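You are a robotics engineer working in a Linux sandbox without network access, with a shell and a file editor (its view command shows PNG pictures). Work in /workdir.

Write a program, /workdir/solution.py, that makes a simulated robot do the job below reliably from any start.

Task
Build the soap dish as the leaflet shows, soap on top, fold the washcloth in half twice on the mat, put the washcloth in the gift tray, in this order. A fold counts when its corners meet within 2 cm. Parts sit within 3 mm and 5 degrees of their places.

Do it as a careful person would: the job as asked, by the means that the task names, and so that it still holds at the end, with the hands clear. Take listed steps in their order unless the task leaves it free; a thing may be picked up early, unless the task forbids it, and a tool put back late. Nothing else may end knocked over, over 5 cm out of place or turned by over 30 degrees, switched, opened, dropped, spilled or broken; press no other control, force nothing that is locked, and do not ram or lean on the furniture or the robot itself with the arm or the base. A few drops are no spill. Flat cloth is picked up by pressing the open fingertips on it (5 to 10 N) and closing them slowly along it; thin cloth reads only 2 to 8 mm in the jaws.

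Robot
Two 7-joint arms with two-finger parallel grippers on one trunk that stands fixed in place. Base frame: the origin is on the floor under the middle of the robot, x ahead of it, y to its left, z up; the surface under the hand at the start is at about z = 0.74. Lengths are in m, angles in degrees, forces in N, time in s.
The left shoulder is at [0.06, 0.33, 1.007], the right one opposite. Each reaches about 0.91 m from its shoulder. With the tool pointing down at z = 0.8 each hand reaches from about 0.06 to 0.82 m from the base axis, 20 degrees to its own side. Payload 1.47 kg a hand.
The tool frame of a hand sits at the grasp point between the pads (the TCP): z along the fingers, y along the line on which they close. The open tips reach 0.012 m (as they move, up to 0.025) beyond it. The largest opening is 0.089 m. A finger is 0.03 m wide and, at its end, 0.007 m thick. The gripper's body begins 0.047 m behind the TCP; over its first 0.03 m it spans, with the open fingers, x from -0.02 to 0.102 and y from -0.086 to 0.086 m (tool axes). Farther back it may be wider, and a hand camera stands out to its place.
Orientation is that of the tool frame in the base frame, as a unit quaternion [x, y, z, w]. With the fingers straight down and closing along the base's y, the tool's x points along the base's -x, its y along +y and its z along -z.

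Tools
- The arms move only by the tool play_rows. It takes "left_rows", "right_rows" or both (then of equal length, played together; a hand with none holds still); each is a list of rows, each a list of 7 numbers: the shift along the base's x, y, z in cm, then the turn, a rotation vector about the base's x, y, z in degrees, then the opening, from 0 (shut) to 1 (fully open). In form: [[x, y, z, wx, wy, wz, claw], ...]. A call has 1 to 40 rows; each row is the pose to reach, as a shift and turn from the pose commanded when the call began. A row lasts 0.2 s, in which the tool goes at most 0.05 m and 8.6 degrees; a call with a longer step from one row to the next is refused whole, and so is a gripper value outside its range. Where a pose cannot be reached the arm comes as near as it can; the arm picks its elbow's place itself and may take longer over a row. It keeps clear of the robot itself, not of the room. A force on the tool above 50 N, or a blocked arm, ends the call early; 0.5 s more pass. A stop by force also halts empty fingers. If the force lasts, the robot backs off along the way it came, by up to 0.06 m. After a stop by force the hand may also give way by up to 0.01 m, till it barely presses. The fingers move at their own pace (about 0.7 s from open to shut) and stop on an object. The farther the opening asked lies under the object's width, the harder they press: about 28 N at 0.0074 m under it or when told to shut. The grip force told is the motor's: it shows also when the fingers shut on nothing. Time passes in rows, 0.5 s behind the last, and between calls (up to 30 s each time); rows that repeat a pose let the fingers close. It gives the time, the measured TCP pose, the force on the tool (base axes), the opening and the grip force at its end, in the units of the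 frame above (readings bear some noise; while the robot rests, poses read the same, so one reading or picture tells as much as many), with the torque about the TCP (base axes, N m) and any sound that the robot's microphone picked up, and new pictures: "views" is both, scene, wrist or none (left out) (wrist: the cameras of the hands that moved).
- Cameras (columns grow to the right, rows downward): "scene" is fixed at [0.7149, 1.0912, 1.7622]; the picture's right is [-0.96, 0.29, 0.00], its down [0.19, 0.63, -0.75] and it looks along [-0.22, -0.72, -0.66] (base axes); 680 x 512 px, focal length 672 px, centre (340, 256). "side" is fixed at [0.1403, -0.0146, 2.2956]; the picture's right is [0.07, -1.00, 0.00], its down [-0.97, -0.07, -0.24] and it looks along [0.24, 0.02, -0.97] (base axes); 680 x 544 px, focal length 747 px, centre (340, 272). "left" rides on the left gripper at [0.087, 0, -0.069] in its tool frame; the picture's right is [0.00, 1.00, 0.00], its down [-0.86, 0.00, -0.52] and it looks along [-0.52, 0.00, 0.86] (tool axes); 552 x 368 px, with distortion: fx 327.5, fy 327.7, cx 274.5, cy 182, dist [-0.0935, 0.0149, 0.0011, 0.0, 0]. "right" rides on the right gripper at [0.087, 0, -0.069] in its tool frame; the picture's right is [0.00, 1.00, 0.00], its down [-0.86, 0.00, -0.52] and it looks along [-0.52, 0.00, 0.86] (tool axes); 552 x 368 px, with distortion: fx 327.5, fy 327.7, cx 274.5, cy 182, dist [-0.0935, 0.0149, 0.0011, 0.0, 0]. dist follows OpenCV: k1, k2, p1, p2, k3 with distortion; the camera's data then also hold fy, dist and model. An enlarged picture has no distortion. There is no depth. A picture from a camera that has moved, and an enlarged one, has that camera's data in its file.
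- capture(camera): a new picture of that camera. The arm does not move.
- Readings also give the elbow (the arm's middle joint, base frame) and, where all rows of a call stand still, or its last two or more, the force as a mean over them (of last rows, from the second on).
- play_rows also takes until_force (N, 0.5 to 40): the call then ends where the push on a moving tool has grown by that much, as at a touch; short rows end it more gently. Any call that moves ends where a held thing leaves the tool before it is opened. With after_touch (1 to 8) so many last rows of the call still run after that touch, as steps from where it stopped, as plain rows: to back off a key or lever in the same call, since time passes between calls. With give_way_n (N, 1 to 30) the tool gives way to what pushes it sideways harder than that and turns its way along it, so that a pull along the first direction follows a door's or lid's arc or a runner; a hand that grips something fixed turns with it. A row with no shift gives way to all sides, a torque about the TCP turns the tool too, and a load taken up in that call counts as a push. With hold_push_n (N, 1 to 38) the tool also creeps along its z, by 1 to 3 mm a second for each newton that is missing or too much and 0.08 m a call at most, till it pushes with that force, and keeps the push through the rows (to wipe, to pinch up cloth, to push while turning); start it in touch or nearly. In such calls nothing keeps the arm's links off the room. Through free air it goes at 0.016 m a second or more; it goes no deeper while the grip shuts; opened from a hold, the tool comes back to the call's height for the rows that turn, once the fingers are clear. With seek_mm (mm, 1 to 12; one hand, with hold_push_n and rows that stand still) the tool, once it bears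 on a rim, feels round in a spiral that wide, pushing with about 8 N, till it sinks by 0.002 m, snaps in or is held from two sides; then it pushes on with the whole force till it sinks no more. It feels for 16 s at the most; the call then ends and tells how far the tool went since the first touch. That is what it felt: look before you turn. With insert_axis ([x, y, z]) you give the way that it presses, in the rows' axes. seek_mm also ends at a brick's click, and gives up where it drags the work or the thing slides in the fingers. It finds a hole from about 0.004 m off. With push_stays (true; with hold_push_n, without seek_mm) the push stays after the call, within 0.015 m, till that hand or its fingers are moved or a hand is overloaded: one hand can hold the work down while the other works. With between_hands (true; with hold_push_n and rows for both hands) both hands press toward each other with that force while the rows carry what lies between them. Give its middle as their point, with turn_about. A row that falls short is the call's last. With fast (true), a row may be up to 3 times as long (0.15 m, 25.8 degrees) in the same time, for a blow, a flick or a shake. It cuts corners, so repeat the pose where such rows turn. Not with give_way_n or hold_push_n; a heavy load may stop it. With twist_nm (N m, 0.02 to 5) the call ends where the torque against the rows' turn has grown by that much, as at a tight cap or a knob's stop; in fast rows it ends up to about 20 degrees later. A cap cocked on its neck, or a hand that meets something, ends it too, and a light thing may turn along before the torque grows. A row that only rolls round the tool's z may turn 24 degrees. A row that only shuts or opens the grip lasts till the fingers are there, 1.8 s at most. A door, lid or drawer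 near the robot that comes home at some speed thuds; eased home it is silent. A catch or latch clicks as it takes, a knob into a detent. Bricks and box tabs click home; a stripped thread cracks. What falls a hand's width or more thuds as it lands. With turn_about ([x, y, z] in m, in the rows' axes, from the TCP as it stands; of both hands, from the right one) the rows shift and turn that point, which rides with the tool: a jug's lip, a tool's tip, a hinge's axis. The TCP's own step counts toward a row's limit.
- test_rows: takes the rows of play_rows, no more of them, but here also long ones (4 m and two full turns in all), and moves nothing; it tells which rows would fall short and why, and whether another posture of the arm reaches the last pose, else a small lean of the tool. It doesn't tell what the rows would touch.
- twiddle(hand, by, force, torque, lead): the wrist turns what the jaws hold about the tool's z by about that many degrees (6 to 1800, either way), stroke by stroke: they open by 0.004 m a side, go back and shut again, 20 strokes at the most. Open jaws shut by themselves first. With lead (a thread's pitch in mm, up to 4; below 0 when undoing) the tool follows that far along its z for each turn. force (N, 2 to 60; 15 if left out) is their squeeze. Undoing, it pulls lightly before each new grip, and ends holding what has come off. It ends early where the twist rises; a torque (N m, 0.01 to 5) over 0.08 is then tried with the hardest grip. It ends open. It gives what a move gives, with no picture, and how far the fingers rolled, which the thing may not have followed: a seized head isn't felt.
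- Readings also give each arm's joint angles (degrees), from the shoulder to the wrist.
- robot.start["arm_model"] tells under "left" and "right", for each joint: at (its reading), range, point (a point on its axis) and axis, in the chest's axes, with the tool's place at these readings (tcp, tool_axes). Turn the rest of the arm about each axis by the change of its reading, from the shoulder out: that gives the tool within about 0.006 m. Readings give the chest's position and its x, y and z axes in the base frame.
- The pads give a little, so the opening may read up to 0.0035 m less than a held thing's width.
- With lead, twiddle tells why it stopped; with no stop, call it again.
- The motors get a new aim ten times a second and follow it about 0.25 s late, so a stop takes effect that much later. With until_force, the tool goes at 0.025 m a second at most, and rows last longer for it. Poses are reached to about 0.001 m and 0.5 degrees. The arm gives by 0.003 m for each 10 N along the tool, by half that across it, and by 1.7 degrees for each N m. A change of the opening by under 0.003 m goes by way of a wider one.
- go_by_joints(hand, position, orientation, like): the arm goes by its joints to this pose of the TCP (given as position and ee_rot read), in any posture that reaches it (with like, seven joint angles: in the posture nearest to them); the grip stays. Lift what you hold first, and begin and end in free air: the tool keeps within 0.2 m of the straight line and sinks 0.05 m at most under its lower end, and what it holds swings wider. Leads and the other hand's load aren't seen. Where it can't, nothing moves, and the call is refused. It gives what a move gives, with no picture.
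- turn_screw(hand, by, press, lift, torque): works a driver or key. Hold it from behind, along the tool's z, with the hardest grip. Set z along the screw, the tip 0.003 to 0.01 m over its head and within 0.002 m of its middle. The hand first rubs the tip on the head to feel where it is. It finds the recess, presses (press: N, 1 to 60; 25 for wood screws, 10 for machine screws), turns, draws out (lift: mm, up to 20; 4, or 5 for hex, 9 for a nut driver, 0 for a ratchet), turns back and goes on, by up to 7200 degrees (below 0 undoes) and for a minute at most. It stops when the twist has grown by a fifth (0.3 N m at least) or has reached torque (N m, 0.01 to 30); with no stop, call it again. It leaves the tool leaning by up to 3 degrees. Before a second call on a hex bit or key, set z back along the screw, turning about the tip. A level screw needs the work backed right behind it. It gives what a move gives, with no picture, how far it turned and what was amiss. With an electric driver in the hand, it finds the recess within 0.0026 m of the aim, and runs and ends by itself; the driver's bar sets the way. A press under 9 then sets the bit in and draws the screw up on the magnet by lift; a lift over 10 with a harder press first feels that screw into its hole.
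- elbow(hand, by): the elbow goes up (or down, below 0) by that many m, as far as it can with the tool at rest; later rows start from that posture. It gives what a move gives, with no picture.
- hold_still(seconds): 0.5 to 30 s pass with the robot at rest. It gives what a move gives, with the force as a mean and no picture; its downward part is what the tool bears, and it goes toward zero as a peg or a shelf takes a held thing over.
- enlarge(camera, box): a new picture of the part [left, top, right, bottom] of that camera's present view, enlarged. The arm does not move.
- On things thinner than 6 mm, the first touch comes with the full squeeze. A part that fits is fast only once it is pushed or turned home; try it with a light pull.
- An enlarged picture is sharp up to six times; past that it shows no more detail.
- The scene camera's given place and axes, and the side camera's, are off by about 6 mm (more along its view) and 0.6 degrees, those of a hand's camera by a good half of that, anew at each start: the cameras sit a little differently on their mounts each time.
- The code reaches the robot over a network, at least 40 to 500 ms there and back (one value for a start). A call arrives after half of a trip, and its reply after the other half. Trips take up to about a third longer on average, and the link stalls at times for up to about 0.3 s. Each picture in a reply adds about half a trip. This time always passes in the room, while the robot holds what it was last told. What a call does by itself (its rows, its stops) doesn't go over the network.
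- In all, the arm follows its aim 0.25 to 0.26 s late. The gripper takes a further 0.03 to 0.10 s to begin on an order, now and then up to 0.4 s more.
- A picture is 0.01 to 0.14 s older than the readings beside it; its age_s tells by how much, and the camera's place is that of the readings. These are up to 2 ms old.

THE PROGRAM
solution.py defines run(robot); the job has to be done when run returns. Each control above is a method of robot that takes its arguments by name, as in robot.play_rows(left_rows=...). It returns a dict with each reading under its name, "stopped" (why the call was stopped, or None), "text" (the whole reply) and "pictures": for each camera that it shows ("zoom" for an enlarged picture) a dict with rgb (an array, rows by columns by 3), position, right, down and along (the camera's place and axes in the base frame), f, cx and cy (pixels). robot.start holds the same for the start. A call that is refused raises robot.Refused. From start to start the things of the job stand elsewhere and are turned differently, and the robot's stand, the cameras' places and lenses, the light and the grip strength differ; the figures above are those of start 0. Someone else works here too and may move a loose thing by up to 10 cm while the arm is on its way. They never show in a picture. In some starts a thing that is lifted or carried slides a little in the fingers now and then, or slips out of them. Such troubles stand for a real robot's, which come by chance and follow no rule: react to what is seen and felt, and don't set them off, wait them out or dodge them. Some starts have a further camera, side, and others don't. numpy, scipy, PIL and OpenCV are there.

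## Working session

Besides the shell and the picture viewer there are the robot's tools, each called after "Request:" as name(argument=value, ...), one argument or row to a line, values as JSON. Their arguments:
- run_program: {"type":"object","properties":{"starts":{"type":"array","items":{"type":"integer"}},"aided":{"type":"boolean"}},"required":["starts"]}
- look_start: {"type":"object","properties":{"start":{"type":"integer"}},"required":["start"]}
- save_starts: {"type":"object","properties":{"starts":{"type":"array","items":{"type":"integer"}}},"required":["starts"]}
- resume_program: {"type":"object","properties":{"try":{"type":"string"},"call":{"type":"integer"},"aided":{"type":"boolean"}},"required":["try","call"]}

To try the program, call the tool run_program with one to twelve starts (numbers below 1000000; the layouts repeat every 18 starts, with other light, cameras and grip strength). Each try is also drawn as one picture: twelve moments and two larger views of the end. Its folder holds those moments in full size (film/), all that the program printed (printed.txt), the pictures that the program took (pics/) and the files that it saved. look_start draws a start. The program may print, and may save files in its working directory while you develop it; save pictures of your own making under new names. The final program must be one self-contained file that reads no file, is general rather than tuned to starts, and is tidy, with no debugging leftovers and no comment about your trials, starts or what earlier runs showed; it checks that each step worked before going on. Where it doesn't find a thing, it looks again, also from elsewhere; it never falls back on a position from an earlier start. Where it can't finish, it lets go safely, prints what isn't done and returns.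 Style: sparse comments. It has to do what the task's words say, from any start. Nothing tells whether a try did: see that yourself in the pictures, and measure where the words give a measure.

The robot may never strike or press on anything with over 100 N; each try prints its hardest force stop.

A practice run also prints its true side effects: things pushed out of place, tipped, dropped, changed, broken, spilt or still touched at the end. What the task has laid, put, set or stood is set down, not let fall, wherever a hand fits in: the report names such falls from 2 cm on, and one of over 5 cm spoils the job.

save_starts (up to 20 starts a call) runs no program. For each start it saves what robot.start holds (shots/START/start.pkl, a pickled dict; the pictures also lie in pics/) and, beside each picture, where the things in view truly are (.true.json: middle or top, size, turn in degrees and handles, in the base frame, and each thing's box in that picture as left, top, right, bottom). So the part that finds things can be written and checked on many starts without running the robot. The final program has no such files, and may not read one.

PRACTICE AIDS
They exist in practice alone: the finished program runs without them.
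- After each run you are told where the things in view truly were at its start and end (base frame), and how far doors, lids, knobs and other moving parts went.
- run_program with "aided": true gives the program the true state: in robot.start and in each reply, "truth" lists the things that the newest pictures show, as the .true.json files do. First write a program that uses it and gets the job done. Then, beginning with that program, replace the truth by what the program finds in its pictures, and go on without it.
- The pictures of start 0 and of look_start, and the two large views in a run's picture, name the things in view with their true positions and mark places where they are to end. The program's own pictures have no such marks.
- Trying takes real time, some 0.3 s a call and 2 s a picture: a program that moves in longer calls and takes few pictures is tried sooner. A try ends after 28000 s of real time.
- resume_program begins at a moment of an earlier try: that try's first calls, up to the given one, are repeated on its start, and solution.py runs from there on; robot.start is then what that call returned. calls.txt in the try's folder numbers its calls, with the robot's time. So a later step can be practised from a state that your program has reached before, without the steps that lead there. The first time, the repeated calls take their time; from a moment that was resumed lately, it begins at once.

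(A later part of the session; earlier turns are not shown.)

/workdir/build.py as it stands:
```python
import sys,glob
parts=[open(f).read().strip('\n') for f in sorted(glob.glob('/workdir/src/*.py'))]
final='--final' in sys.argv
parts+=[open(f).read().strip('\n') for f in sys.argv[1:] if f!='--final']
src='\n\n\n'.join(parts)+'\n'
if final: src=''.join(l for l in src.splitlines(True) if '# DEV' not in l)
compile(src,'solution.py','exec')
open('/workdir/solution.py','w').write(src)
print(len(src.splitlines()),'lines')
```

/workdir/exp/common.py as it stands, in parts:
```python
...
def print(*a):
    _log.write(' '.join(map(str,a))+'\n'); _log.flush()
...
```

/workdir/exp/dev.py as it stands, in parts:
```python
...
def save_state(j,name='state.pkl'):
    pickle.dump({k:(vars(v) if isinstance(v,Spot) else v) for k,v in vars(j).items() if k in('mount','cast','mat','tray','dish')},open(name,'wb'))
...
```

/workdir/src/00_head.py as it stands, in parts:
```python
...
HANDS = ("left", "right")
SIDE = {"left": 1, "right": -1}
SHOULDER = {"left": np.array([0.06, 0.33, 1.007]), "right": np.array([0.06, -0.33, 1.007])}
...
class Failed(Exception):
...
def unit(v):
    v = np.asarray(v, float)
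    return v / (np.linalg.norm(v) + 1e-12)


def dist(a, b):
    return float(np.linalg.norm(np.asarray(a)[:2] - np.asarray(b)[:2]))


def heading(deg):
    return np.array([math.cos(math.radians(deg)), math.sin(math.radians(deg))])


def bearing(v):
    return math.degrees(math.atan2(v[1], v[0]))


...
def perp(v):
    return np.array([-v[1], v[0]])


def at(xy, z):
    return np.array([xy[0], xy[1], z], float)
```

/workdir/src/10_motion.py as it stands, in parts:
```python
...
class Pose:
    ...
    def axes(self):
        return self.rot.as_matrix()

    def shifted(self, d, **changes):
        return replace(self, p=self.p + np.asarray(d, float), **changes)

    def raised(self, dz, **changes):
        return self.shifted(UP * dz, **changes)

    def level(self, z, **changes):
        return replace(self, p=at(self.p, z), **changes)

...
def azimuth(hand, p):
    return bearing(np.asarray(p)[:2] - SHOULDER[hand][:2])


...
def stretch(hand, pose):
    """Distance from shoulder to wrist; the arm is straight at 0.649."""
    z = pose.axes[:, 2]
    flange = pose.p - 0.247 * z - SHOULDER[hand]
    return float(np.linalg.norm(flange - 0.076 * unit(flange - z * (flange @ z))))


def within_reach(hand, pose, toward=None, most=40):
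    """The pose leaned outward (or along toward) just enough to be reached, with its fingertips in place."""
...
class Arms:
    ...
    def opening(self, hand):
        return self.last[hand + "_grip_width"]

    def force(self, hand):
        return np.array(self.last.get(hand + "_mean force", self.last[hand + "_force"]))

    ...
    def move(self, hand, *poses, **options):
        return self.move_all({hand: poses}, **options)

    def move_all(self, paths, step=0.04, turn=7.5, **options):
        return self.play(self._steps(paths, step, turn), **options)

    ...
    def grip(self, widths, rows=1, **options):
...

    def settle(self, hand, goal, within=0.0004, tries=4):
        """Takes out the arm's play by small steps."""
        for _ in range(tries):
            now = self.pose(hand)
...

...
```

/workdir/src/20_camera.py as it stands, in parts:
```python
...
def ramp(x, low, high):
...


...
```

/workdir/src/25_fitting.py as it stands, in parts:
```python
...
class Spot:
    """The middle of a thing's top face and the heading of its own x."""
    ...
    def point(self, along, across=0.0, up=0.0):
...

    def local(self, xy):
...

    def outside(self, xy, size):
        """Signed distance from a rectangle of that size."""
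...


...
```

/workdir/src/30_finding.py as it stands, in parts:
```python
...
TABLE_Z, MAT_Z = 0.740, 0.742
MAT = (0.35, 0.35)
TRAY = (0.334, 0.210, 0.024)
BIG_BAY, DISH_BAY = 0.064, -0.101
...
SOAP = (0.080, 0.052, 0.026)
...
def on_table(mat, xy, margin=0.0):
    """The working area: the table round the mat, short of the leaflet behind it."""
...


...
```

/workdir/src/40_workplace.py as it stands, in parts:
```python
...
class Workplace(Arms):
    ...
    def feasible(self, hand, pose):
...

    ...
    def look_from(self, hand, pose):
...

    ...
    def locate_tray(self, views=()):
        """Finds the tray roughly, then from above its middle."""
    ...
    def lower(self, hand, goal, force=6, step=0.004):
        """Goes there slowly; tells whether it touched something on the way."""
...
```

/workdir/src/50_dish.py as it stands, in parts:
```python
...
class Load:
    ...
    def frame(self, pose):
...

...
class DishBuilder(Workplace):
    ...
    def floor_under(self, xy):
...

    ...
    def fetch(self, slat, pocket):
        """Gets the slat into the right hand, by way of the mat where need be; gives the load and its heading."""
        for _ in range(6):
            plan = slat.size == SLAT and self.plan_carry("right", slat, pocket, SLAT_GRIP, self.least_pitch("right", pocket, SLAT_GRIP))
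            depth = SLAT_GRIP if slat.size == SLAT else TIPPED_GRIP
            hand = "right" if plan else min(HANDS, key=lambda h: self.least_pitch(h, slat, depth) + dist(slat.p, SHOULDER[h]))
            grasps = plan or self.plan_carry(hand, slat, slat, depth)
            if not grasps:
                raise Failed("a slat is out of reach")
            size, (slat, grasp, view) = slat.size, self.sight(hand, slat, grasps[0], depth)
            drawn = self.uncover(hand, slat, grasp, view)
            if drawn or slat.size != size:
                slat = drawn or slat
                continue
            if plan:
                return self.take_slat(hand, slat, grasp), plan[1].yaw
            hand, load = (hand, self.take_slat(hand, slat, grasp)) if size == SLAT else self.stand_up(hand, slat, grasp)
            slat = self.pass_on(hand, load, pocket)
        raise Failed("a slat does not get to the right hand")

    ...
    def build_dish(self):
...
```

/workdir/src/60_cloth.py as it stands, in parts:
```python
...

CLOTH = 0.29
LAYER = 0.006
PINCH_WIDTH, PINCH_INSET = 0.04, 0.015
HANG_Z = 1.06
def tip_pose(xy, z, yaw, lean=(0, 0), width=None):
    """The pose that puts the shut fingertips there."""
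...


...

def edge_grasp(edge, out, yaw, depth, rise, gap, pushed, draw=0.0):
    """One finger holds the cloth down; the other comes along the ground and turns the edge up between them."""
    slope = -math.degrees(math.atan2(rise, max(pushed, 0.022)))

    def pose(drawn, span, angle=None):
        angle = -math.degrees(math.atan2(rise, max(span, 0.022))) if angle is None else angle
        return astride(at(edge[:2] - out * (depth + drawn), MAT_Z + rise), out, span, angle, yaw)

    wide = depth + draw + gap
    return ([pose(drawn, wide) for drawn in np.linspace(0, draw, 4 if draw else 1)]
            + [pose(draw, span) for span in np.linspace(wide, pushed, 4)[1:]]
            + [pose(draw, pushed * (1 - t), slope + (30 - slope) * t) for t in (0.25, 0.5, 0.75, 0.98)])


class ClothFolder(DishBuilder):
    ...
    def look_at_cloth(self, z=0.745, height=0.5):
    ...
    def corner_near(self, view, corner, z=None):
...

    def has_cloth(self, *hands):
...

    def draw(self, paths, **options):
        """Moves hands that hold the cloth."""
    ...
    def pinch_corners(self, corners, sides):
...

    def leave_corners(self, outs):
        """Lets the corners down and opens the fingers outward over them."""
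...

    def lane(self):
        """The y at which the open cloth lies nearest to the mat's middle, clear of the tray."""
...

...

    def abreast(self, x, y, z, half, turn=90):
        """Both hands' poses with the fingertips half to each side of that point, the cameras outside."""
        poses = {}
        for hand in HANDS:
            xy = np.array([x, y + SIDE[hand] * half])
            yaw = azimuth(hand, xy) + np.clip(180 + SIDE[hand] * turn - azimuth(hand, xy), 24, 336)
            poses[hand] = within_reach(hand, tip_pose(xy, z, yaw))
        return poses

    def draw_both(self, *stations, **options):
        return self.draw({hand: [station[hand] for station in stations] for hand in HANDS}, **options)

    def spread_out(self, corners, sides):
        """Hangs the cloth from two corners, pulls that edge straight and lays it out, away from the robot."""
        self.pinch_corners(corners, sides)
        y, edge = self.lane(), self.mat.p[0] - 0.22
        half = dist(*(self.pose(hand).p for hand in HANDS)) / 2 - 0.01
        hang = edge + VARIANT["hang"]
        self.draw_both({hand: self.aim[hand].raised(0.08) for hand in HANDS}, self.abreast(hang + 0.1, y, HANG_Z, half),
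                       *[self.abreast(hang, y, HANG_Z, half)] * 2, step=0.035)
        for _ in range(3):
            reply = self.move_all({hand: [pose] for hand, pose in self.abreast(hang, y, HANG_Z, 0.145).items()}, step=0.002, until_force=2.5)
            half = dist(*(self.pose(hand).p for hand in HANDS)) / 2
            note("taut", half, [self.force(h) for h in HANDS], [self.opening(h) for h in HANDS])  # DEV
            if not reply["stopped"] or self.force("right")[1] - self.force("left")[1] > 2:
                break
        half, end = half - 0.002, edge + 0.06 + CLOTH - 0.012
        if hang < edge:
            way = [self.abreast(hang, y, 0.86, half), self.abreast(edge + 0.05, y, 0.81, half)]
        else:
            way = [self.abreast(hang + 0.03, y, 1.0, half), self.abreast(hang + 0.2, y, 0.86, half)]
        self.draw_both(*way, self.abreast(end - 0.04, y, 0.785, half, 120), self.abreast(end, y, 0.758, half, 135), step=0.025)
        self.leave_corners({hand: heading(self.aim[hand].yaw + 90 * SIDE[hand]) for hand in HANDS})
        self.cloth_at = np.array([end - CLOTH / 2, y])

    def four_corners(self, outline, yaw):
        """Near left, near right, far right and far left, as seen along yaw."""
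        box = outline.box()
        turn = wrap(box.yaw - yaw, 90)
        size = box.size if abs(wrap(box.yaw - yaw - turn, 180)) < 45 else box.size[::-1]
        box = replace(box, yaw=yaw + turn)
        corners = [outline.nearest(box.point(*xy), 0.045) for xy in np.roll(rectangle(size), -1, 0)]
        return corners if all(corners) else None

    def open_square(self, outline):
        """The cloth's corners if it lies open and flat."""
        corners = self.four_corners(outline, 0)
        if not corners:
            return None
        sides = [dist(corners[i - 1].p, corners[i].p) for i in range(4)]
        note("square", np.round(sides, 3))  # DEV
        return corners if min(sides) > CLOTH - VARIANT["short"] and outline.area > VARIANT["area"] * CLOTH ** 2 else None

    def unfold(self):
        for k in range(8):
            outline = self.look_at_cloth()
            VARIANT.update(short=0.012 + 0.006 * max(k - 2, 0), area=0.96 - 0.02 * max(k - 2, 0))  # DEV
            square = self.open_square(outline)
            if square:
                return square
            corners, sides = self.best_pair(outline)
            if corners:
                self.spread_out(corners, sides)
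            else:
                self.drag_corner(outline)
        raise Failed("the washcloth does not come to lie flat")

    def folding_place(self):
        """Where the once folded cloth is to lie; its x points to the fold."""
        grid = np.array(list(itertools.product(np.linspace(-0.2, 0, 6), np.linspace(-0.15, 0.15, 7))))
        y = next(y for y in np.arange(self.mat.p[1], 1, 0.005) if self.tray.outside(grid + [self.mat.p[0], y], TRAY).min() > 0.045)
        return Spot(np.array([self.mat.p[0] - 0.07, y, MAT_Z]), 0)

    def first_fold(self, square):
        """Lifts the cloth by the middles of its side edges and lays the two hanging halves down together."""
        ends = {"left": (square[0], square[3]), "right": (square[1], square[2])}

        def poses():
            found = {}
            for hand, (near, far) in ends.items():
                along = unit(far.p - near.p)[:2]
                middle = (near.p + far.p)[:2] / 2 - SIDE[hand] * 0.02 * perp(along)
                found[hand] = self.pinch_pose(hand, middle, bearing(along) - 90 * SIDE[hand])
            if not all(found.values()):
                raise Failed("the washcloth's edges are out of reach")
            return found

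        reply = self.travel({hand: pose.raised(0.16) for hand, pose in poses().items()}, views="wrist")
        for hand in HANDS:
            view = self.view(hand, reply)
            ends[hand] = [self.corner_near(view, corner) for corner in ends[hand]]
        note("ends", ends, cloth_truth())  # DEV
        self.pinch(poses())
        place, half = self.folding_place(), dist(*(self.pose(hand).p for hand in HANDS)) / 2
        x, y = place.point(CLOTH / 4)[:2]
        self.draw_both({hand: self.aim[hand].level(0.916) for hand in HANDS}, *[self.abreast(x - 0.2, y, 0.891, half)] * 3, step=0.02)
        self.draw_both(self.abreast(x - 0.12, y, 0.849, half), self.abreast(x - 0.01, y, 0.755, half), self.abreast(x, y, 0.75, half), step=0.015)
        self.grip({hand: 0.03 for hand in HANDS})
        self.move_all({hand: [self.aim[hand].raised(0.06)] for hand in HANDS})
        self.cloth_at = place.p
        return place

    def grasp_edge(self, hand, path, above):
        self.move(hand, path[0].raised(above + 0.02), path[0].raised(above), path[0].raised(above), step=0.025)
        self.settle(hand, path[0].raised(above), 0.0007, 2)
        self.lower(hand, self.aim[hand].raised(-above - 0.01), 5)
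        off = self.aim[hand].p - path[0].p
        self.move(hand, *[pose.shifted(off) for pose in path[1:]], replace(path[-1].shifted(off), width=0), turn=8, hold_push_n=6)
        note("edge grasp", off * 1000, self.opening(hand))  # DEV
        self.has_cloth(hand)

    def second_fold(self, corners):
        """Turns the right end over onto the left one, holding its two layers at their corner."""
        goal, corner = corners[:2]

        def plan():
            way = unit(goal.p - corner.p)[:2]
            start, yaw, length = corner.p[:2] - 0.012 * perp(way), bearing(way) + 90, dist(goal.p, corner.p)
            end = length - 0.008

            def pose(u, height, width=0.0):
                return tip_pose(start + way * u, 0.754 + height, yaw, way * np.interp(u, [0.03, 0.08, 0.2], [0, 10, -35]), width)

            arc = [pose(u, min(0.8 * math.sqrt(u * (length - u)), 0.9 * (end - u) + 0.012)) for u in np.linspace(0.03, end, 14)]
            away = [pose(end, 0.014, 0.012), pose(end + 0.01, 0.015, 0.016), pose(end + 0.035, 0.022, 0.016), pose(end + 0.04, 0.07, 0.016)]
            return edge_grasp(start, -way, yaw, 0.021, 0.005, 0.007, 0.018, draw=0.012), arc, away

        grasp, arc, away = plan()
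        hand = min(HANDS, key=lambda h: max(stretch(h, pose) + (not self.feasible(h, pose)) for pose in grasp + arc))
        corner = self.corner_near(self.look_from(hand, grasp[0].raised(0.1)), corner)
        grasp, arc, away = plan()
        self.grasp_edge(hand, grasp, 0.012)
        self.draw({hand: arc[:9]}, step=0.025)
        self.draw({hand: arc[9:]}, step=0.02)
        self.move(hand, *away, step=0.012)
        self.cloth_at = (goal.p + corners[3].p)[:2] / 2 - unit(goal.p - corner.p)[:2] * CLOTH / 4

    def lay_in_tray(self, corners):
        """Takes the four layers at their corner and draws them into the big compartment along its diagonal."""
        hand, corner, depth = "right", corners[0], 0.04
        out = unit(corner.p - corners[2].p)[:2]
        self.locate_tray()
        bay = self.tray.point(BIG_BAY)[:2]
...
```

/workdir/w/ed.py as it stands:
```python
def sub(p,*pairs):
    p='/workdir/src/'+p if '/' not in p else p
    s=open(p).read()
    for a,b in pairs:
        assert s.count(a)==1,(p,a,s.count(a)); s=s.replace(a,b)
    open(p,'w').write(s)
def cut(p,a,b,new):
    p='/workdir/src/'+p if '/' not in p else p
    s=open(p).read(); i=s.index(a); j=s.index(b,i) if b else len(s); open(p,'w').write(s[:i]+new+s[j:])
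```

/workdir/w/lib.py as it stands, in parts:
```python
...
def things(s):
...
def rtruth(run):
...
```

View /workdir/w/a.png

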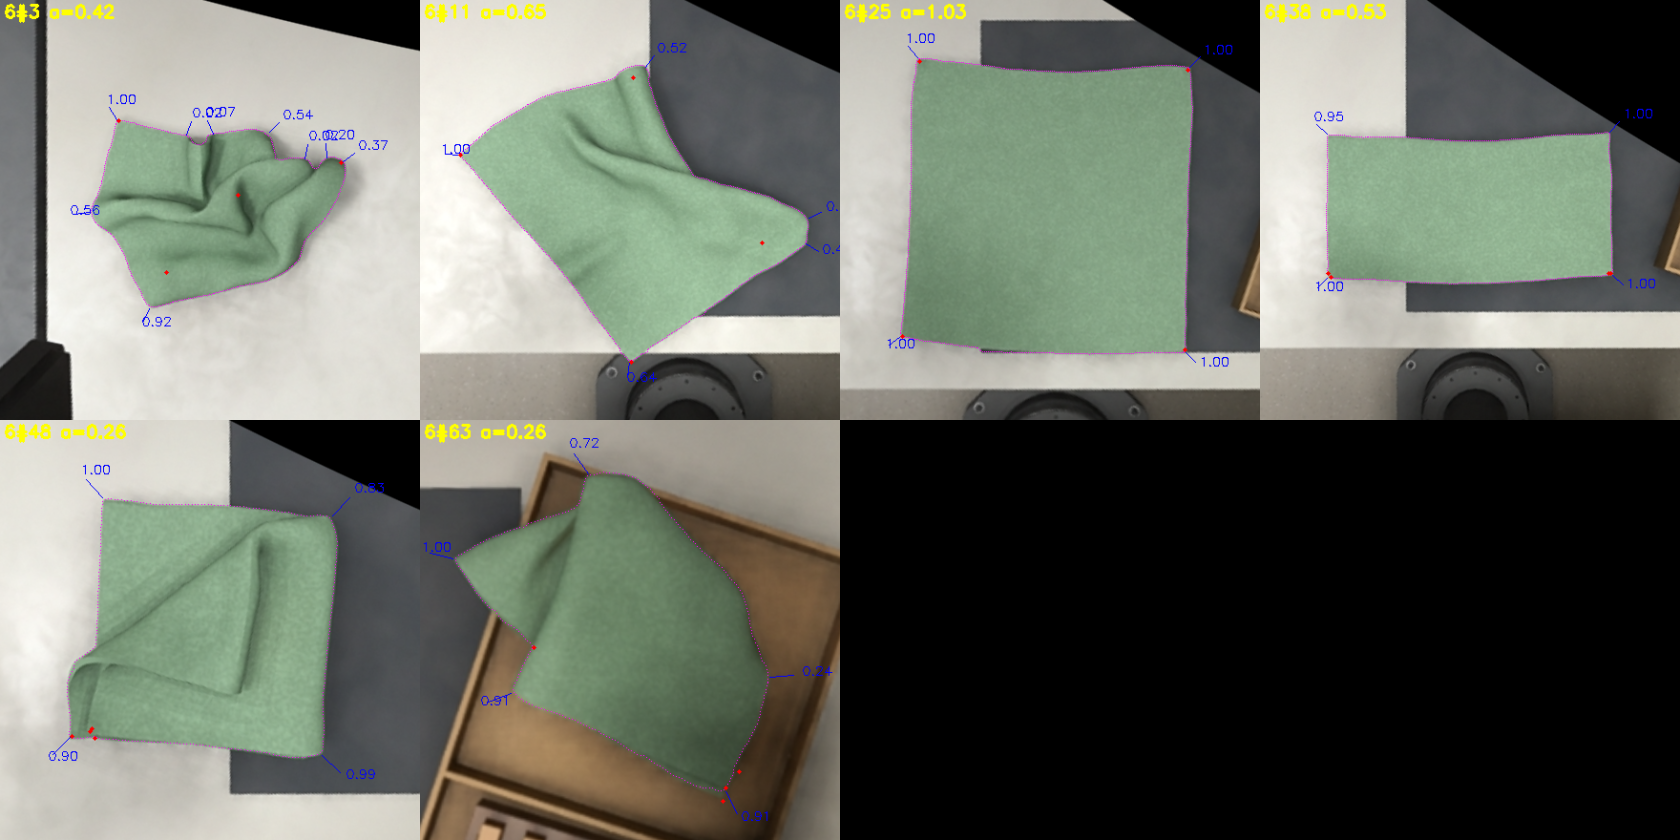

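```bash
cd /workdir
cat > /tmp/p.py <<'E'
exec(open('w/ed.py').read())
f='60_cloth.py'
sub(f,("CLOTH = 0.29\n","CLOTH = 0.298\n"),
("""def edge_grasp(edge, out, yaw, depth, rise, gap, pushed, draw=0.0):
    \"\"\"One finger holds the cloth down; the other comes along the ground and turns the edge up between them.\"\"\"""",
"""def edge_grasp(edge, out, yaw, depth, rise, gap, pushed, draw=0.0):
    \"\"\"One finger holds the cloth down; the other comes along the ground and turns the edge up between them.\"\"\""""),
("at(edge[:2] - out * (depth + drawn), MAT_Z + rise)","edge + at(-out * (depth + drawn), rise)"))
cut(f,"    def abreast(","    def draw_both",'''    def abreast(self, place, along, z, half, turn=90):
        """Both hands' poses with the fingertips half to each side of the place's x axis, the cameras outside."""
        poses = {}
        for hand in HANDS:
            xy = place.point(along, SIDE[hand] * half)
            yaw = azimuth(hand, xy) + np.clip(place.yaw + 180 + SIDE[hand] * turn - azimuth(hand, xy), 24, 336)
            poses[hand] = within_reach(hand, tip_pose(xy, z, yaw))
        return poses

''')
cut(f,"    def spread_out(","    def four_corners",'''    def spread_out(self, corners, sides):
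        """Hangs the cloth from two corners, pulls that edge straight and draws the cloth over the table's near edge."""
        self.pinch_corners(corners, sides)
        edge = Spot(np.array([self.mat.p[0] - 0.22, self.lane(), TABLE_Z]), 0)
        half = dist(*(self.pose(hand).p for hand in HANDS)) / 2 - 0.01
        self.draw_both({hand: self.aim[hand].raised(0.08) for hand in HANDS}, self.abreast(edge, 0.05, HANG_Z, half),
                       *[self.abreast(edge, -0.05, HANG_Z, half)] * 2, step=0.035)
        for _ in range(3):
            wide = self.abreast(edge, -0.05, HANG_Z, CLOTH / 2)
            reply = self.move_all({hand: [wide[hand]] for hand in HANDS}, step=0.002, until_force=2.5)
            half = dist(*(self.pose(hand).p for hand in HANDS)) / 2
            note("taut", half, [self.force(h) for h in HANDS], [self.opening(h) for h in HANDS])  # DEV
            if not reply["stopped"] or self.force("right")[1] - self.force("left")[1] > 2:
                break
        half, end = half - 0.002, CLOTH + 0.035
        self.draw_both(self.abreast(edge, -0.05, 0.86, half), self.abreast(edge, 0.05, 0.81, half),
                       self.abreast(edge, end - 0.04, 0.785, half, 120), self.abreast(edge, end, 0.758, half, 135), step=0.025)
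        self.leave_corners({hand: heading(self.aim[hand].yaw + 90 * SIDE[hand]) for hand in HANDS})
        self.cloth_at = edge.point(end - CLOTH / 2)

''')
cut(f,"    def folding_place(","    def first_fold",'''    def clears_tray(self, pose):
        wide = 0.06 + 0.3 * pose.width
        body = [(x, y, -0.047) for x, y in itertools.product((-0.02, 0.02), np.linspace(-wide, wide, 7))] + [(0.06, 0, -0.047), (0.1, 0, -0.047)]
        tips = [(x, y * (pose.width / 2 + 0.008), 0.022) for x, y in itertools.product((-0.015, 0.015), (-1, 1))]
        points = pose.p + np.array(body + tips) @ pose.axes.T
        top = np.where(self.dish.outside(points, SOAP) < 0.02, 0.803, np.where(self.tray.outside(points, TRAY) < 0.008, 0.777, 0))
        return (points[:, 2] > top).all()

    def hand_for(self, poses):
        able = [hand for hand in HANDS if all(self.feasible(hand, pose) and self.clears_tray(pose) for pose in poses)]
        return min(able, key=lambda hand: max(stretch(hand, pose) for pose in poses), default=None)

    def folding_place(self):
        """Where the once folded cloth is to lie, its x pointing to the fold, and to which side it is then folded."""
        cells = np.array(list(itertools.product(np.linspace(-1, 1, 7) * CLOTH / 4, np.linspace(-1, 1, 14) * CLOTH / 2, [0])))
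        ways = []
        for yaw, x, y in itertools.product((0, -15, 15, -30, 30), np.arange(-0.13, 0.09, 0.02), np.arange(0, 0.35, 0.01)):
            place = Spot(self.mat.point(x, y), yaw)
            points = place.p + cells @ place.frame[1].T
            swept = np.r_[points, points - at(0.05 * heading(yaw), 0)]
            if self.tray.outside(swept, TRAY).min() > 0.015 and on_table(self.mat, points, 0.01).all():
                off = ramp(self.mat.outside(points, MAT), -0.012, 0.012)
                ways += [(off.mean() + 2 * off[side * cells[:, 1] > 0].mean() + abs(yaw) / 600 + 0.2 * math.hypot(x + 0.07, y)
                          + 0.002 * (side != VARIANT["side"]), place, side) for side in (1, -1)]
        for cost, place, side in sorted(ways, key=lambda way: way[0]):
            hands = self.abreast(place, CLOTH / 4, 0.75, CLOTH / 2 - 0.02)
            start, goal = (place.point(-CLOTH / 4, end * CLOTH / 2) for end in (-side, side))
            if (all(pose and not any(pose.lean) for pose in hands.values()) and self.hand_for(sum(self.flip(start, goal, side), []))
                    and self.hand_for(self.stack_grasp(goal, heading(place.yaw + 135 * side), side))):
                note("place", place, side, cost)  # DEV
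                return place, side
        raise Failed("there is no room to fold the washcloth")

''')
sub(f,("def first_fold(self, square):","def first_fold(self, square, place):"))
cut(f,"        place, half = self.folding_place()","    def grasp_edge",'''        half, end = dist(*(self.pose(hand).p for hand in HANDS)) / 2, CLOTH / 4 - 0.003
        self.draw_both({hand: self.aim[hand].level(0.916) for hand in HANDS}, *[self.abreast(place, end - 0.2, 0.891, half)] * 3, step=0.02)
        self.draw_both(*(self.abreast(place, end - back, z, half) for back, z in ((0.12, 0.849), (0.01, 0.755), (0, 0.75))), step=0.015)
        self.grip({hand: 0.03 for hand in HANDS})
        self.move_all({hand: [self.aim[hand].raised(0.06)] for hand in HANDS})
        self.cloth_at = place.p

''')
cut(f,"    def grasp_edge",None,'''    def grasp_edge(self, hand, path, above):
        self.move(hand, path[0].raised(above + 0.02), path[0].raised(above), path[0].raised(above), step=0.025)
        self.settle(hand, path[0].raised(above), 0.0007, 2)
        self.lower(hand, self.aim[hand].raised(-above - 0.01), 5)
        off = self.aim[hand].p - path[0].p
        note("edge touch", off * 1000, self.force(hand), np.array(self.last[hand + "_ft_torque"]) @ self.pose(hand).axes)  # DEV
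        self.move(hand, *[pose.shifted(off) for pose in path[1:]], replace(path[-1].shifted(off), width=0), turn=8, hold_push_n=6, views="wrist")
        note("edge grasp", self.opening(hand), in_tool(self, hand))  # DEV
        self.has_cloth(hand)

    def flip(self, corner, goal, side):
        """Poses to take the two layers near that corner, to carry them over to the goal and to leave them there."""
        way = unit(goal - corner)[:2]
        start, yaw, length = corner[:2] - side * VARIANT["inset"] * perp(way), bearing(way) + 90 * side, dist(goal, corner)
        end = length - 0.012

        def pose(u, height, width=0.0):
            return tip_pose(start + way * u, 0.754 + height, yaw, way * np.interp(u, [0.03, 0.08, 0.2], [0, 10, -35]), width)

        arc = [pose(u, min(0.8 * math.sqrt(u * (length - u)), 0.9 * (end - u) + 0.012)) for u in np.linspace(0.03, end, 14)]
        away = [pose(end, 0.014, 0.012), pose(end + 0.01, 0.015, 0.016), pose(end + 0.035, 0.024, 0.016), pose(end + 0.04, 0.07, 0.016)]
        return edge_grasp(at(start, self.floor_under(start - 0.01 * way)), -way, yaw, VARIANT["depth"], 0.005, 0.007, 0.018, draw=VARIANT["draw"]), arc, away

    def second_fold(self, corners, side):
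        """Turns one end over onto the other, toward that side."""
        goal, corner = corners[:2][::side]
        grasp, arc, away = self.flip(corner.p, goal.p, side)
        hand = self.hand_for(grasp + arc)
        if not hand:
            raise Failed("the washcloth's end is out of reach")
        corner = self.corner_near(self.look_from(hand, grasp[0].shifted(at(-0.03 * heading(grasp[0].yaw + 180), 0.13))), corner)
        grasp, arc, away = self.flip(corner.p, goal.p, side)
        self.grasp_edge(hand, grasp, 0.012)
        self.draw({hand: arc[:9]}, step=0.025, views="wrist")
        self.draw({hand: arc[9:]}, step=0.02, views="wrist")
        self.move(hand, *away, step=0.012)
        self.cloth_at = np.mean([c.p for c in corners], 0)[:2] + unit(goal.p - corner.p)[:2] * CLOTH / 4

    def stack_grasp(self, corner, out, side):
        ground = self.floor_under(corner[:2] + 0.01 * out)
        return edge_grasp(at(corner, ground), out, bearing(out) + 90 * side, 0.04, VARIANT["rise"], 0.016, 0.028)

    def lay_in_tray(self, corners, side):
        """Takes the four layers at their corner and draws them into the big compartment along its diagonal."""
        hand, corner, depth = "right", corners[side < 0], 0.04
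        out = unit(corner.p - corners[2 + (side < 0)].p)[:2]
        self.locate_tray()
        bay = self.tray.point(BIG_BAY)[:2]
        way = max((heading(self.tray.yaw + 45 + 90 * k) for k in range(4)), key=lambda way: way @ (SHOULDER[hand][:2] - bay))
        corner = self.corner_near(self.look_from(hand, self.stack_grasp(corner.p, out, side)[0].raised(0.1)), corner)
        self.grasp_edge(hand, self.stack_grasp(corner.p, out, side), 0.025)
        hold, end, yaw = corner.p[:2] - out * depth, bay + way * (0.106 - depth), self.aim[hand].yaw
        self.draw({hand: [within_reach(hand, tip_pose(hold - out * back, z, yaw)) for back, z in ((0.01, 0.8), (0.05, 0.88), (0.08, 0.956))]}, step=0.025)
        path = [within_reach(hand, tip_pose(end + way * u, z, bearing(way) + 90 * side, -way * lean), most=40 - lean)
                for u, z, lean in ((-0.23, 0.956, 0), (-0.15, 0.881, 15), (-0.02, 0.78, 30), (0, 0.766, 30))]
        self.draw({hand: path[:1] * 2}, step=0.03)
        self.draw({hand: path[1:]}, step=0.015, views="wrist")
        note("laid", in_tool(self, hand))  # DEV
        self.move(hand, *[path[-1].shifted(at(way * u, up), width=0.025) for u, up in ((0, 0.007), (0.025, 0.022), (0.04, 0.07))], step=0.012)
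        self.cloth_at = bay
''')
sub(f,('return corners if min(sides) > CLOTH - VARIANT["short"] and outline.area > VARIANT["area"] * CLOTH ** 2 else None','return corners if min(sides) > CLOTH - 0.022 and outline.area > 0.93 * CLOTH ** 2 else None'),
("""            VARIANT.update(short=0.012 + 0.006 * max(k - 2, 0), area=0.96 - 0.02 * max(k - 2, 0))  # DEV\n""",""),("for k in range(8):\n            outline","for _ in range(6):\n            outline"))
E
python3 /tmp/p.py
cat > exp/c1.py <<'E'
import os
START=int(os.path.basename(os.getcwd()).split('start')[1]) if 'start' in os.path.basename(os.getcwd()) else 0
VARIANT=dict(side=1,inset=0.055,depth=0.021,draw=0.012,rise=0.012)
try: VARIANT.update(eval(open('/workdir/w/variants.txt').read()).get(START,{}))
except Exception: pass
def layers():
    c=np.array(TRUTH['washcloth']['own_corners']); return c
def cloth_truth():
    t=TRUTH.get('washcloth')
    if not t: return ''
    c=np.array(t['own_corners']); d=lambda i,j: int(round(1000*dist(c[i],c[j])))
    return f"\n   TRUE {np.round(c*1000).astype(int).tolist()} open {t['lies_open']} top {t['top_z']} d01 {d(0,1)} d23 {d(2,3)} d02 {d(0,2)} d13 {d(1,3)} d03 {d(0,3)} d12 {d(1,2)}"
ORDER=[]
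def in_tool(j,hand):
    if not ORDER: return ''
    P=j.pose(hand); return np.round((layers()[ORDER]-P.p)@P.axes*1000).astype(int).tolist()
def order_layers(place,side):
    c=layers(); v=place.local(c)[:,1]*side; stay=sorted(np.argsort(v)[2:],key=lambda i:c[i,2]); go=sorted(np.argsort(v)[:2],key=lambda i:-c[i,2]); ORDER[:]=stay+go
def abcd(e,side):
    c=layers()[ORDER]; q=c[:,:2]-c[0,:2]
    return f"ABCD{ORDER and list(map(int,ORDER))} along {np.round(q@e*1000).astype(int).tolist()} across {np.round(q@perp(e)*1000*side).astype(int).tolist()} z {np.round(c[:,2]*1000-740).astype(int).tolist()} xy {max(dist(a,b) for a in c for b in c)*1000:.0f} top {TRUTH['washcloth']['top_z']}"
def cloth_stage(j):
    note('VARIANT',VARIANT)
    sq=j.unfold(); note('FLAT')
    place,side=j.folding_place()
    j.first_fold(sq,place); o=j.look_at_cloth(0.749,0.42); order_layers(place,side); e=heading(place.yaw+90*side); note('FOLD1',abcd(e,side))
    j.second_fold(j.four_corners(o,place.yaw),side); o=j.look_at_cloth(0.756,0.32); note('FOLD2',abcd(e,side))
    j.lay_in_tray(j.four_corners(o,place.yaw),side); o=j.look_at_cloth(0.758,0.32); note('IN TRAY',abcd(heading(bearing(layers().mean(0)[:2]-o.centre)-45*side),side))
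def guarded(f):
    try: f()
    except Failed as e: note('FAILED',e)
    except Exception:
        import traceback; note('CRASH',traceback.format_exc())
def run(robot):
    j=ClothFolder(robot)
    def f():
        j.build_dish(); note('DISH DONE'); save_state(j); cloth_stage(j)
    guarded(f)
E
python3 - <<'E'
exec(open('/workdir/w/lib.py').read())
VARIANT=dict(side=1,inset=0.055,depth=0.021,draw=0.012,rise=0.012)
import time
for s in range(18):
    th=things(s)
    if 'gift tray' not in th or 'soap dish' not in th:
        for r in glob.glob(f'runs/02[6-9]_start{s}'): th=rtruth(r)
    if 'soap dish' not in th: print(s,'no'); continue
    m=th['mat'][0]; t=th['gift tray'][0]; d=th['soap dish'][0]
    j=ClothFolder.__new__(ClothFolder); j.mat=Spot(np.array(m['top']),0); j.tray=Spot(np.array(t['centre']),bearing(np.array(t['centre'])-d['centre'])); j.dish=Spot(at(d['centre'],.761),d['yaw'])
    note=lambda *a: print('   cost',round(a[3],2),end=' ')
    t0=time.time()
    try:
        p,side=j.folding_place(); print(s,np.round(p.p-j.mat.p,2)[:2],p.yaw,side,'lane',round(j.lane()-j.mat.p[1],2),round(time.time()-t0,1))
    except Failed as e: print(s,e)
E
```

```text
   cost 0.0 0 [-0.07  0.  ] 0 1 lane 0.0 0.4
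   cost 0.05 1 [-0.09  0.02] 0 -1 lane 0.11 0.3
   cost 0.0 2 [-0.07  0.  ] 0 1 lane 0.0 0.4
   cost 0.0 3 [-0.07  0.  ] 0 -1 lane 0.0 0.4
   cost 0.0 4 [-0.07  0.  ] 0 1 lane 0.01 0.3
   cost 0.39 5 [-0.11  0.  ] 0 -1 lane 0.02 1.2
   cost 0.24 6 [-0.03  0.08] -30 -1 lane 0.09 0.5
   cost 0.16 7 [-0.01  0.06] -30 -1 lane 0.07 0.6
   cost 0.0 8 [-0.07  0.  ] 0 1 lane 0.01 0.4
   cost 0.03 9 [-0.09  0.01] 0 1 lane 0.03 0.4
   cost 0.0 10 [-0.07  0.  ] 0 1 lane 0.0 0.4
   cost 0.0 11 [-0.07  0.  ] 0 -1 lane 0.0 0.4
   cost 1.68 12 [-0.05  0.23] -30 -1 lane 0.28 0.3
13 no
   cost 0.0 14 [-0.07  0.  ] 0 1 lane 0.15 0.5
   cost 0.0 15 [-0.07  0.  ] 0 1 lane 0.0 0.4
   cost 0.34 16 [-0.05  0.11] -15 -1 lane 0.12 0.6
   cost 0.08 17 [0.05 0.01] -15 1 lane 0.04 0.7
```

```bash
cd /workdir && echo "{2:dict(inset=.04),3:dict(inset=.055),4:dict(inset=.075),5:dict(inset=.04),8:dict(inset=.04,side=-1,draw=.016),9:dict(inset=.075,draw=.006),11:dict(inset=.055,depth=.024),14:dict(inset=.055)}" > w/variants.txt && python3 build.py exp/dev.py exp/c1.py
```

```text
1868 lines
```

Request:
run_program(
  starts=[2,3,4,5,8,9,11,14],
  aided=true,
)

```text
start 2: the program ran to its end; ended at 520 s after 219 calls; force stops 0; side effects: none; picture: runs/031_start2/film.png
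truly, at the start (base frame, m): slat middle [0.511, 0.125, 0.75], turned 133.0 degrees; slat middle [0.521, 0.418, 0.748], turned 93.0 degrees; slat middle [0.445, 0.423, 0.748], turned 177.0 degrees; slat middle [0.546, -0.077, 0.75], turned 88.0 degrees; slat middle [0.41, 0.087, 0.75], turned 124.0 degrees; slat middle [0.669, -0.067, 0.75], turned 178.0 degrees; orange soap middle [0.467, -0.383, 0.757], turned -94.0 degrees; washcloth middle [0.618, 0.338, 0.759], its own corners [[0.63, 0.34, 0.743], [0.686, 0.237, 0.743], [0.498, 0.367, 0.743], [0.647, 0.488, 0.744]], 37% lying open; mat top [0.562, -0.04, 0.742], turned 90.0 degrees; gift tray inside top [0.467, -0.383, 0.744], turned 94.0 degrees; gift tray middle [0.531, -0.379, 0.752], turned -86.0 degrees; soap dish middle [0.632, -0.372, 0.752], turned -86.0 degrees
truly, at the end (base frame, m): slat middle [0.632, -0.388, 0.761], turned 93.0 degrees; slat middle [0.629, -0.311, 0.761], turned -87.0 degrees; slat middle [0.63, -0.336, 0.761], turned -87.0 degrees; slat middle [0.635, -0.44, 0.761], turned 93.0 degrees; slat middle [0.631, -0.362, 0.761], turned 93.0 degrees; slat middle [0.634, -0.414, 0.761], turned 93.0 degrees; orange soap middle [0.632, -0.376, 0.783], turned -87.0 degrees; washcloth middle [0.498, -0.412, 0.763], its own corners [[0.432, -0.425, 0.751], [0.398, -0.331, 0.756], [0.402, -0.341, 0.77], [0.438, -0.432, 0.747]], 27% lying open; mat top [0.562, -0.04, 0.742], turned 90.0 degrees; gift tray inside top [0.467, -0.384, 0.744], turned 94.0 degrees; gift tray middle [0.531, -0.379, 0.752], turned -86.0 degrees; soap dish middle [0.632, -0.375, 0.752], turned -87.0 degrees

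start 3: the program ran to its end; ended at 398 s after 178 calls; force stops 0; side effects: washcloth is still touched; picture: runs/031_start3/film.png
truly, at the start (base frame, m): slat middle [0.627, 0.439, 0.748], turned 64.0 degrees; slat middle [0.562, 0.363, 0.748], turned -126.0 degrees; slat middle [0.773, -0.042, 0.75], turned -89.0 degrees; slat middle [0.473, -0.013, 0.75], turned -16.0 degrees; slat middle [0.513, 0.186, 0.748], turned -63.0 degrees; slat middle [0.658, -0.179, 0.75], turned -57.0 degrees; orange soap middle [0.608, -0.532, 0.757], turned -25.0 degrees; washcloth middle [0.76, 0.27, 0.759], its own corners [[0.769, 0.268, 0.742], [0.789, 0.147, 0.743], [0.661, 0.332, 0.743], [0.835, 0.406, 0.744]], 38% lying open; mat top [0.662, -0.09, 0.742], turned 90.0 degrees; gift tray inside top [0.608, -0.532, 0.744], turned 163.0 degrees; soap dish middle [0.655, -0.374, 0.752], turned -17.0 degrees
truly, at the end (base frame, m): slat middle [0.594, -0.353, 0.761], turned -17.0 degrees; slat middle [0.619, -0.361, 0.761], turned 163.0 degrees; slat middle [0.668, -0.376, 0.761], turned -17.0 degrees; slat middle [0.694, -0.384, 0.761], turned -17.0 degrees; slat middle [0.643, -0.369, 0.761], turned 163.0 degrees; slat middle [0.718, -0.392, 0.761], turned -17.0 degrees; orange soap middle [0.656, -0.374, 0.783], turned -17.0 degrees; washcloth middle [0.632, -0.032, 0.755], its own corners [[0.742, 0.096, 0.743], [0.698, 0.013, 0.745], [0.558, -0.196, 0.775], [0.518, 0.058, 0.746]], 55% lying open; mat top [0.662, -0.09, 0.742], turned 90.0 degrees; gift tray inside top [0.608, -0.532, 0.744], turned 163.0 degrees; soap dish middle [0.656, -0.373, 0.752], turned -17.0 degrees; gift tray middle [0.627, -0.471, 0.752], turned -17.0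 degrees; leaflet middle [0.971, -0.124, 0.873], turned -87.0 degrees

start 4: the program ran to its end; ended at 640 s after 324 calls; force stops 0; side effects: none; picture: runs/031_start4/film.png
truly, at the start (base frame, m): slat middle [0.553, 0.496, 0.748], turned 40.0 degrees; slat middle [0.441, 0.139, 0.75], turned -25.0 degrees; slat middle [0.474, 0.274, 0.748], turned 64.0 degrees; slat middle [0.612, 0.174, 0.75], turned -104.0 degrees; slat middle [0.469, 0.007, 0.75], turned 129.0 degrees; slat middle [0.464, 0.436, 0.748], turned -29.0 degrees; orange soap middle [0.52, -0.305, 0.758], turned -142.0 degrees; washcloth middle [0.608, 0.37, 0.759], its own corners [[0.618, 0.374, 0.743], [0.663, 0.256, 0.743], [0.494, 0.413, 0.743], [0.653, 0.512, 0.744]], 37% lying open; mat top [0.562, 0.01, 0.742], turned 90.0 degrees; gift tray inside top [0.52, -0.305, 0.745], turned 46.0 degrees; gift tray middle [0.566, -0.35, 0.753], turned -134.0 degrees
truly, at the end (base frame, m): slat middle [0.684, -0.375, 0.762], turned -133.0 degrees; slat middle [0.63, -0.431, 0.762], turned -133.0 degrees; slat middle [0.648, -0.412, 0.762], turned -134.0 degrees; slat middle [0.612, -0.449, 0.762], turned 47.0 degrees; slat middle [0.594, -0.469, 0.762], turned 46.0 degrees; slat middle [0.666, -0.393, 0.762], turned 46.0 degrees; orange soap middle [0.641, -0.422, 0.783], turned -133.0 degrees; washcloth middle [0.495, 0.021, 0.748], its own corners [[0.427, 0.171, 0.756], [0.428, -0.126, 0.753], [0.431, -0.128, 0.745], [0.429, 0.166, 0.749]], 51% lying open; mat top [0.562, 0.01, 0.742], turned 90.0 degrees; gift tray inside top [0.52, -0.305, 0.745], turned 46.0 degrees; gift tray middle [0.566, -0.35, 0.753], turned -134.0 degrees; soap dish middle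 [0.639, -0.422, 0.752], turned -134.0 degrees; brown soap bar middle [0.116, -0.709, 1.139], turned 93.0 degrees

start 5: the program ran to its end; ended at 580 s after 255 calls; force stops 0; side effects: none; picture: runs/031_start5/film.png
truly, at the start (base frame, m): slat middle [0.549, 0.333, 0.748], turned -30.0 degrees; slat middle [0.603, 0.409, 0.748], turned 98.0 degrees; slat middle [0.59, 0.093, 0.75], turned 67.0 degrees; slat middle [0.697, 0.184, 0.748], turned -82.0 degrees; slat middle [0.7, 0.006, 0.75], turned -164.0 degrees; slat middle [0.589, -0.109, 0.75], turned 158.0 degrees; orange soap middle [0.666, -0.334, 0.758], turned -161.0 degrees; washcloth middle [0.805, 0.324, 0.757], its own corners [[0.824, 0.32, 0.743], [0.865, 0.211, 0.743], [0.677, 0.343, 0.743], [0.857, 0.486, 0.744]], 42% lying open; mat top [0.712, -0.04, 0.742], turned 90.0 degrees; gift tray inside top [0.666, -0.334, 0.745], turned 27.0 degrees
truly, at the end (base frame, m): slat middle [0.711, -0.498, 0.762], turned -153.0 degrees; slat middle [0.688, -0.51, 0.762], turned 27.0 degrees; slat middle [0.758, -0.474, 0.762], turned 27.0 degrees; slat middle [0.734, -0.486, 0.762], turned -153.0 degrees; slat middle [0.804, -0.451, 0.762], turned -153.0 degrees; slat middle [0.78, -0.462, 0.762], turned 27.0 degrees; orange soap middle [0.746, -0.48, 0.783], turned -153.0 degrees; washcloth middle [0.69, -0.336, 0.763], its own corners [[0.579, -0.303, 0.757], [0.589, -0.301, 0.75], [0.69, -0.323, 0.752], [0.585, -0.3, 0.771]], 27% lying open; mat top [0.712, -0.04, 0.742], turned 90.0 degrees; gift tray inside top [0.667, -0.334, 0.745], turned 27.0 degrees; gift tray middle [0.696, -0.391, 0.753], turned -153.0 degrees; soap dish middle [0.746, -0.48, 0.752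], turned -153.0 degrees

start 8: the program ran to its end; ended at 303 s after 166 calls; force stops 0; side effects: none; picture: runs/031_start8/film.png
truly, at the start (base frame, m): slat middle [0.38, 0.064, 0.75], turned 48.0 degrees; slat middle [0.432, 0.218, 0.748], turned -141.0 degrees; slat middle [0.419, -0.098, 0.75], turned 96.0 degrees; slat middle [0.402, 0.439, 0.748], turned 94.0 degrees; slat middle [0.592, 0.0, 0.75], turned -85.0 degrees; slat middle [0.395, 0.137, 0.75], turned 78.0 degrees; orange soap middle [0.542, -0.467, 0.757], turned 25.0 degrees; washcloth middle [0.58, 0.342, 0.76], its own corners [[0.583, 0.341, 0.743], [0.632, 0.234, 0.743], [0.465, 0.377, 0.743], [0.625, 0.48, 0.744]], 34% lying open; mat top [0.512, -0.04, 0.742], turned 90.0 degrees; gift tray inside top [0.542, -0.467, 0.744], turned -147.0 degrees; soap dish middle [0.452, -0.328, 0.752], turned 33.0 degrees; gift tray middle [0.507, -0.413, 0.752], turned 33.0 degrees
truly, at the end (base frame, m): slat middle [0.436, -0.34, 0.761], turned 33.0 degrees; slat middle [0.479, -0.312, 0.761], turned -147.0 degrees; slat middle [0.392, -0.369, 0.761], turned 33.0 degrees; slat middle [0.501, -0.298, 0.761], turned 33.0 degrees; slat middle [0.414, -0.354, 0.761], turned -147.0 degrees; slat middle [0.458, -0.326, 0.761], turned 33.0 degrees; orange soap middle [0.542, -0.467, 0.757], turned 25.0 degrees; washcloth middle [0.58, 0.342, 0.76], its own corners [[0.583, 0.341, 0.743], [0.632, 0.234, 0.743], [0.465, 0.377, 0.743], [0.625, 0.48, 0.744]], 34% lying open; mat top [0.512, -0.04, 0.742], turned 90.0 degrees; gift tray inside top [0.542, -0.467, 0.744], turned -147.0 degrees; soap dish middle [0.447, -0.333, 0.752], turned 33.0 degrees; gift tray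 middle [0.507, -0.413, 0.752], turned 33.0 degrees

start 9: the program ran to its end; ended at 393 s after 174 calls; force stops 0; side effects: none; picture: runs/031_start9/film.png
truly, at the start (base frame, m): slat middle [0.438, 0.538, 0.748], turned -152.0 degrees; slat middle [0.557, 0.126, 0.75], turned 116.0 degrees; slat middle [0.393, 0.214, 0.75], turned -122.0 degrees; slat middle [0.506, 0.336, 0.748], turned 18.0 degrees; slat middle [0.41, 0.358, 0.748], turned -165.0 degrees; slat middle [0.569, 0.007, 0.75], turned -110.0 degrees; orange soap middle [0.6, -0.339, 0.758], turned 24.0 degrees; washcloth middle [0.66, 0.376, 0.759], its own corners [[0.662, 0.377, 0.742], [0.693, 0.263, 0.743], [0.569, 0.432, 0.743], [0.734, 0.499, 0.744]], 35% lying open; mat top [0.562, 0.06, 0.742], turned 90.0 degrees; gift tray inside top [0.6, -0.339, 0.745], turned -148.0 degrees; soap dish middle [0.512, -0.2, 0.754], turned 32.0 degrees; gift tray middle [0.566, -0.285, 0.753], turned 32.0 degrees
truly, at the end (base frame, m): slat middle [0.465, -0.229, 0.762], turned -147.0 degrees; slat middle [0.553, -0.172, 0.763], turned 33.0 degrees; slat middle [0.508, -0.201, 0.763], turned -147.0 degrees; slat middle [0.531, -0.186, 0.763], turned 33.0 degrees; slat middle [0.487, -0.215, 0.762], turned -147.0 degrees; slat middle [0.574, -0.159, 0.764], turned -147.0 degrees; orange soap middle [0.519, -0.194, 0.784], turned 33.0 degrees; washcloth middle [0.621, 0.369, 0.754], its own corners [[0.661, 0.375, 0.743], [0.674, 0.249, 0.747], [0.467, 0.358, 0.743], [0.679, 0.54, 0.744]], 55% lying open; mat top [0.562, 0.06, 0.742], turned 90.0 degrees; gift tray inside top [0.601, -0.338, 0.745], turned -148.0 degrees; gift tray middle [0.566, -0.284, 0.753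], turned 32.0 degrees; soap dish middle [0.52, -0.194, 0.753], turned 33.0 degrees; brown soap bar middle [0.116, -0.659, 1.139], turned 93.0 degrees

start 11: the program ran to its end; ended at 320 s after 140 calls; force stops 0; side effects: washcloth is still touched; picture: runs/031_start11/film.png
truly, at the start (base frame, m): slat middle [0.558, -0.026, 0.75], turned 67.0 degrees; slat middle [0.646, 0.043, 0.748], turned -90.0 degrees; slat middle [0.657, -0.236, 0.75], turned 24.0 degrees; slat middle [0.564, 0.11, 0.748], turned -124.0 degrees; slat middle [0.568, -0.233, 0.75], turned -88.0 degrees; slat middle [0.779, -0.146, 0.75], turned 150.0 degrees; orange soap middle [0.61, -0.465, 0.757], turned 175.0 degrees; washcloth middle [0.68, 0.247, 0.761], its own corners [[0.685, 0.243, 0.742], [0.744, 0.148, 0.744], [0.57, 0.264, 0.743], [0.711, 0.385, 0.744]], 32% lying open; mat top [0.662, -0.14, 0.742], turned 90.0 degrees; gift tray inside top [0.61, -0.465, 0.744], turned 3.0 degrees
truly, at the end (base frame, m): slat middle [0.618, -0.629, 0.761], turned 3.0 degrees; slat middle [0.592, -0.631, 0.761], turned -177.0 degrees; slat middle [0.696, -0.625, 0.761], turned 3.0 degrees; slat middle [0.566, -0.632, 0.761], turned -177.0 degrees; slat middle [0.67, -0.627, 0.761], turned -177.0 degrees; slat middle [0.644, -0.628, 0.761], turned -177.0 degrees; orange soap middle [0.632, -0.629, 0.783], turned -176.0 degrees; washcloth middle [0.673, 0.245, 0.757], its own corners [[0.685, 0.243, 0.743], [0.744, 0.141, 0.743], [0.557, 0.264, 0.743], [0.711, 0.385, 0.744]], 37% lying open; mat top [0.662, -0.14, 0.742], turned 90.0 degrees; gift tray inside top [0.612, -0.465, 0.744], turned 4.0 degrees; gift tray middle [0.616, -0.529, 0.752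], turned -176.0 degrees; brown soap bar middle [0.28, -0.868, 1.139], turned 89.0 degrees; soap dish middle [0.631, -0.629, 0.752], turned -177.0 degrees; brown soap bar middle [0.216, -0.859, 1.139], turned 93.0 degrees; brown soap bar middle [0.152, -0.873, 1.139], turned 90.0 degrees

start 14: the program ran to its end; ended at 275 s after 131 calls; force stops 0; side effects: washcloth is still touched; picture: runs/031_start14/film.png
truly, at the start (base frame, m): slat middle [0.428, 0.034, 0.748], turned 19.0 degrees; slat middle [0.404, 0.186, 0.748], turned 148.0 degrees; slat middle [0.597, -0.317, 0.75], turned 1.0 degrees; slat middle [0.324, -0.222, 0.75], turned -11.0 degrees; slat middle [0.46, -0.049, 0.748], turned 99.0 degrees; slat middle [0.354, -0.309, 0.75], turned -107.0 degrees; orange soap middle [0.428, -0.718, 0.757], turned -5.0 degrees; washcloth middle [0.601, 0.023, 0.759], its own corners [[0.616, 0.023, 0.743], [0.67, -0.079, 0.743], [0.486, 0.044, 0.743], [0.611, 0.181, 0.744]], 37% lying open; mat top [0.512, -0.29, 0.742], turned 90.0 degrees; gift tray inside top [0.428, -0.718, 0.744], turned -177.0 degrees; soap dish middle [0.418, -0.553, 0.752], turned 3.0 degrees; gift tray middle [0.424, -0.654, 0.752], turned 3.0 degrees
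truly, at the end (base frame, m): slat middle [0.383, -0.556, 0.761], turned 3.0 degrees; slat middle [0.357, -0.557, 0.761], turned 3.0 degrees; slat middle [0.461, -0.552, 0.761], turned 3.0 degrees; slat middle [0.435, -0.553, 0.761], turned 3.0 degrees; slat middle [0.409, -0.554, 0.761], turned 3.0 degrees; slat middle [0.487, -0.551, 0.761], turned -177.0 degrees; orange soap middle [0.422, -0.556, 0.783], turned 3.0 degrees; washcloth middle [0.602, 0.027, 0.757], its own corners [[0.617, 0.022, 0.743], [0.668, -0.081, 0.743], [0.502, 0.051, 0.743], [0.613, 0.169, 0.745]], 38% lying open; mat top [0.512, -0.29, 0.742], turned 90.0 degrees; gift tray inside top [0.428, -0.718, 0.744], turned -177.0 degrees
```

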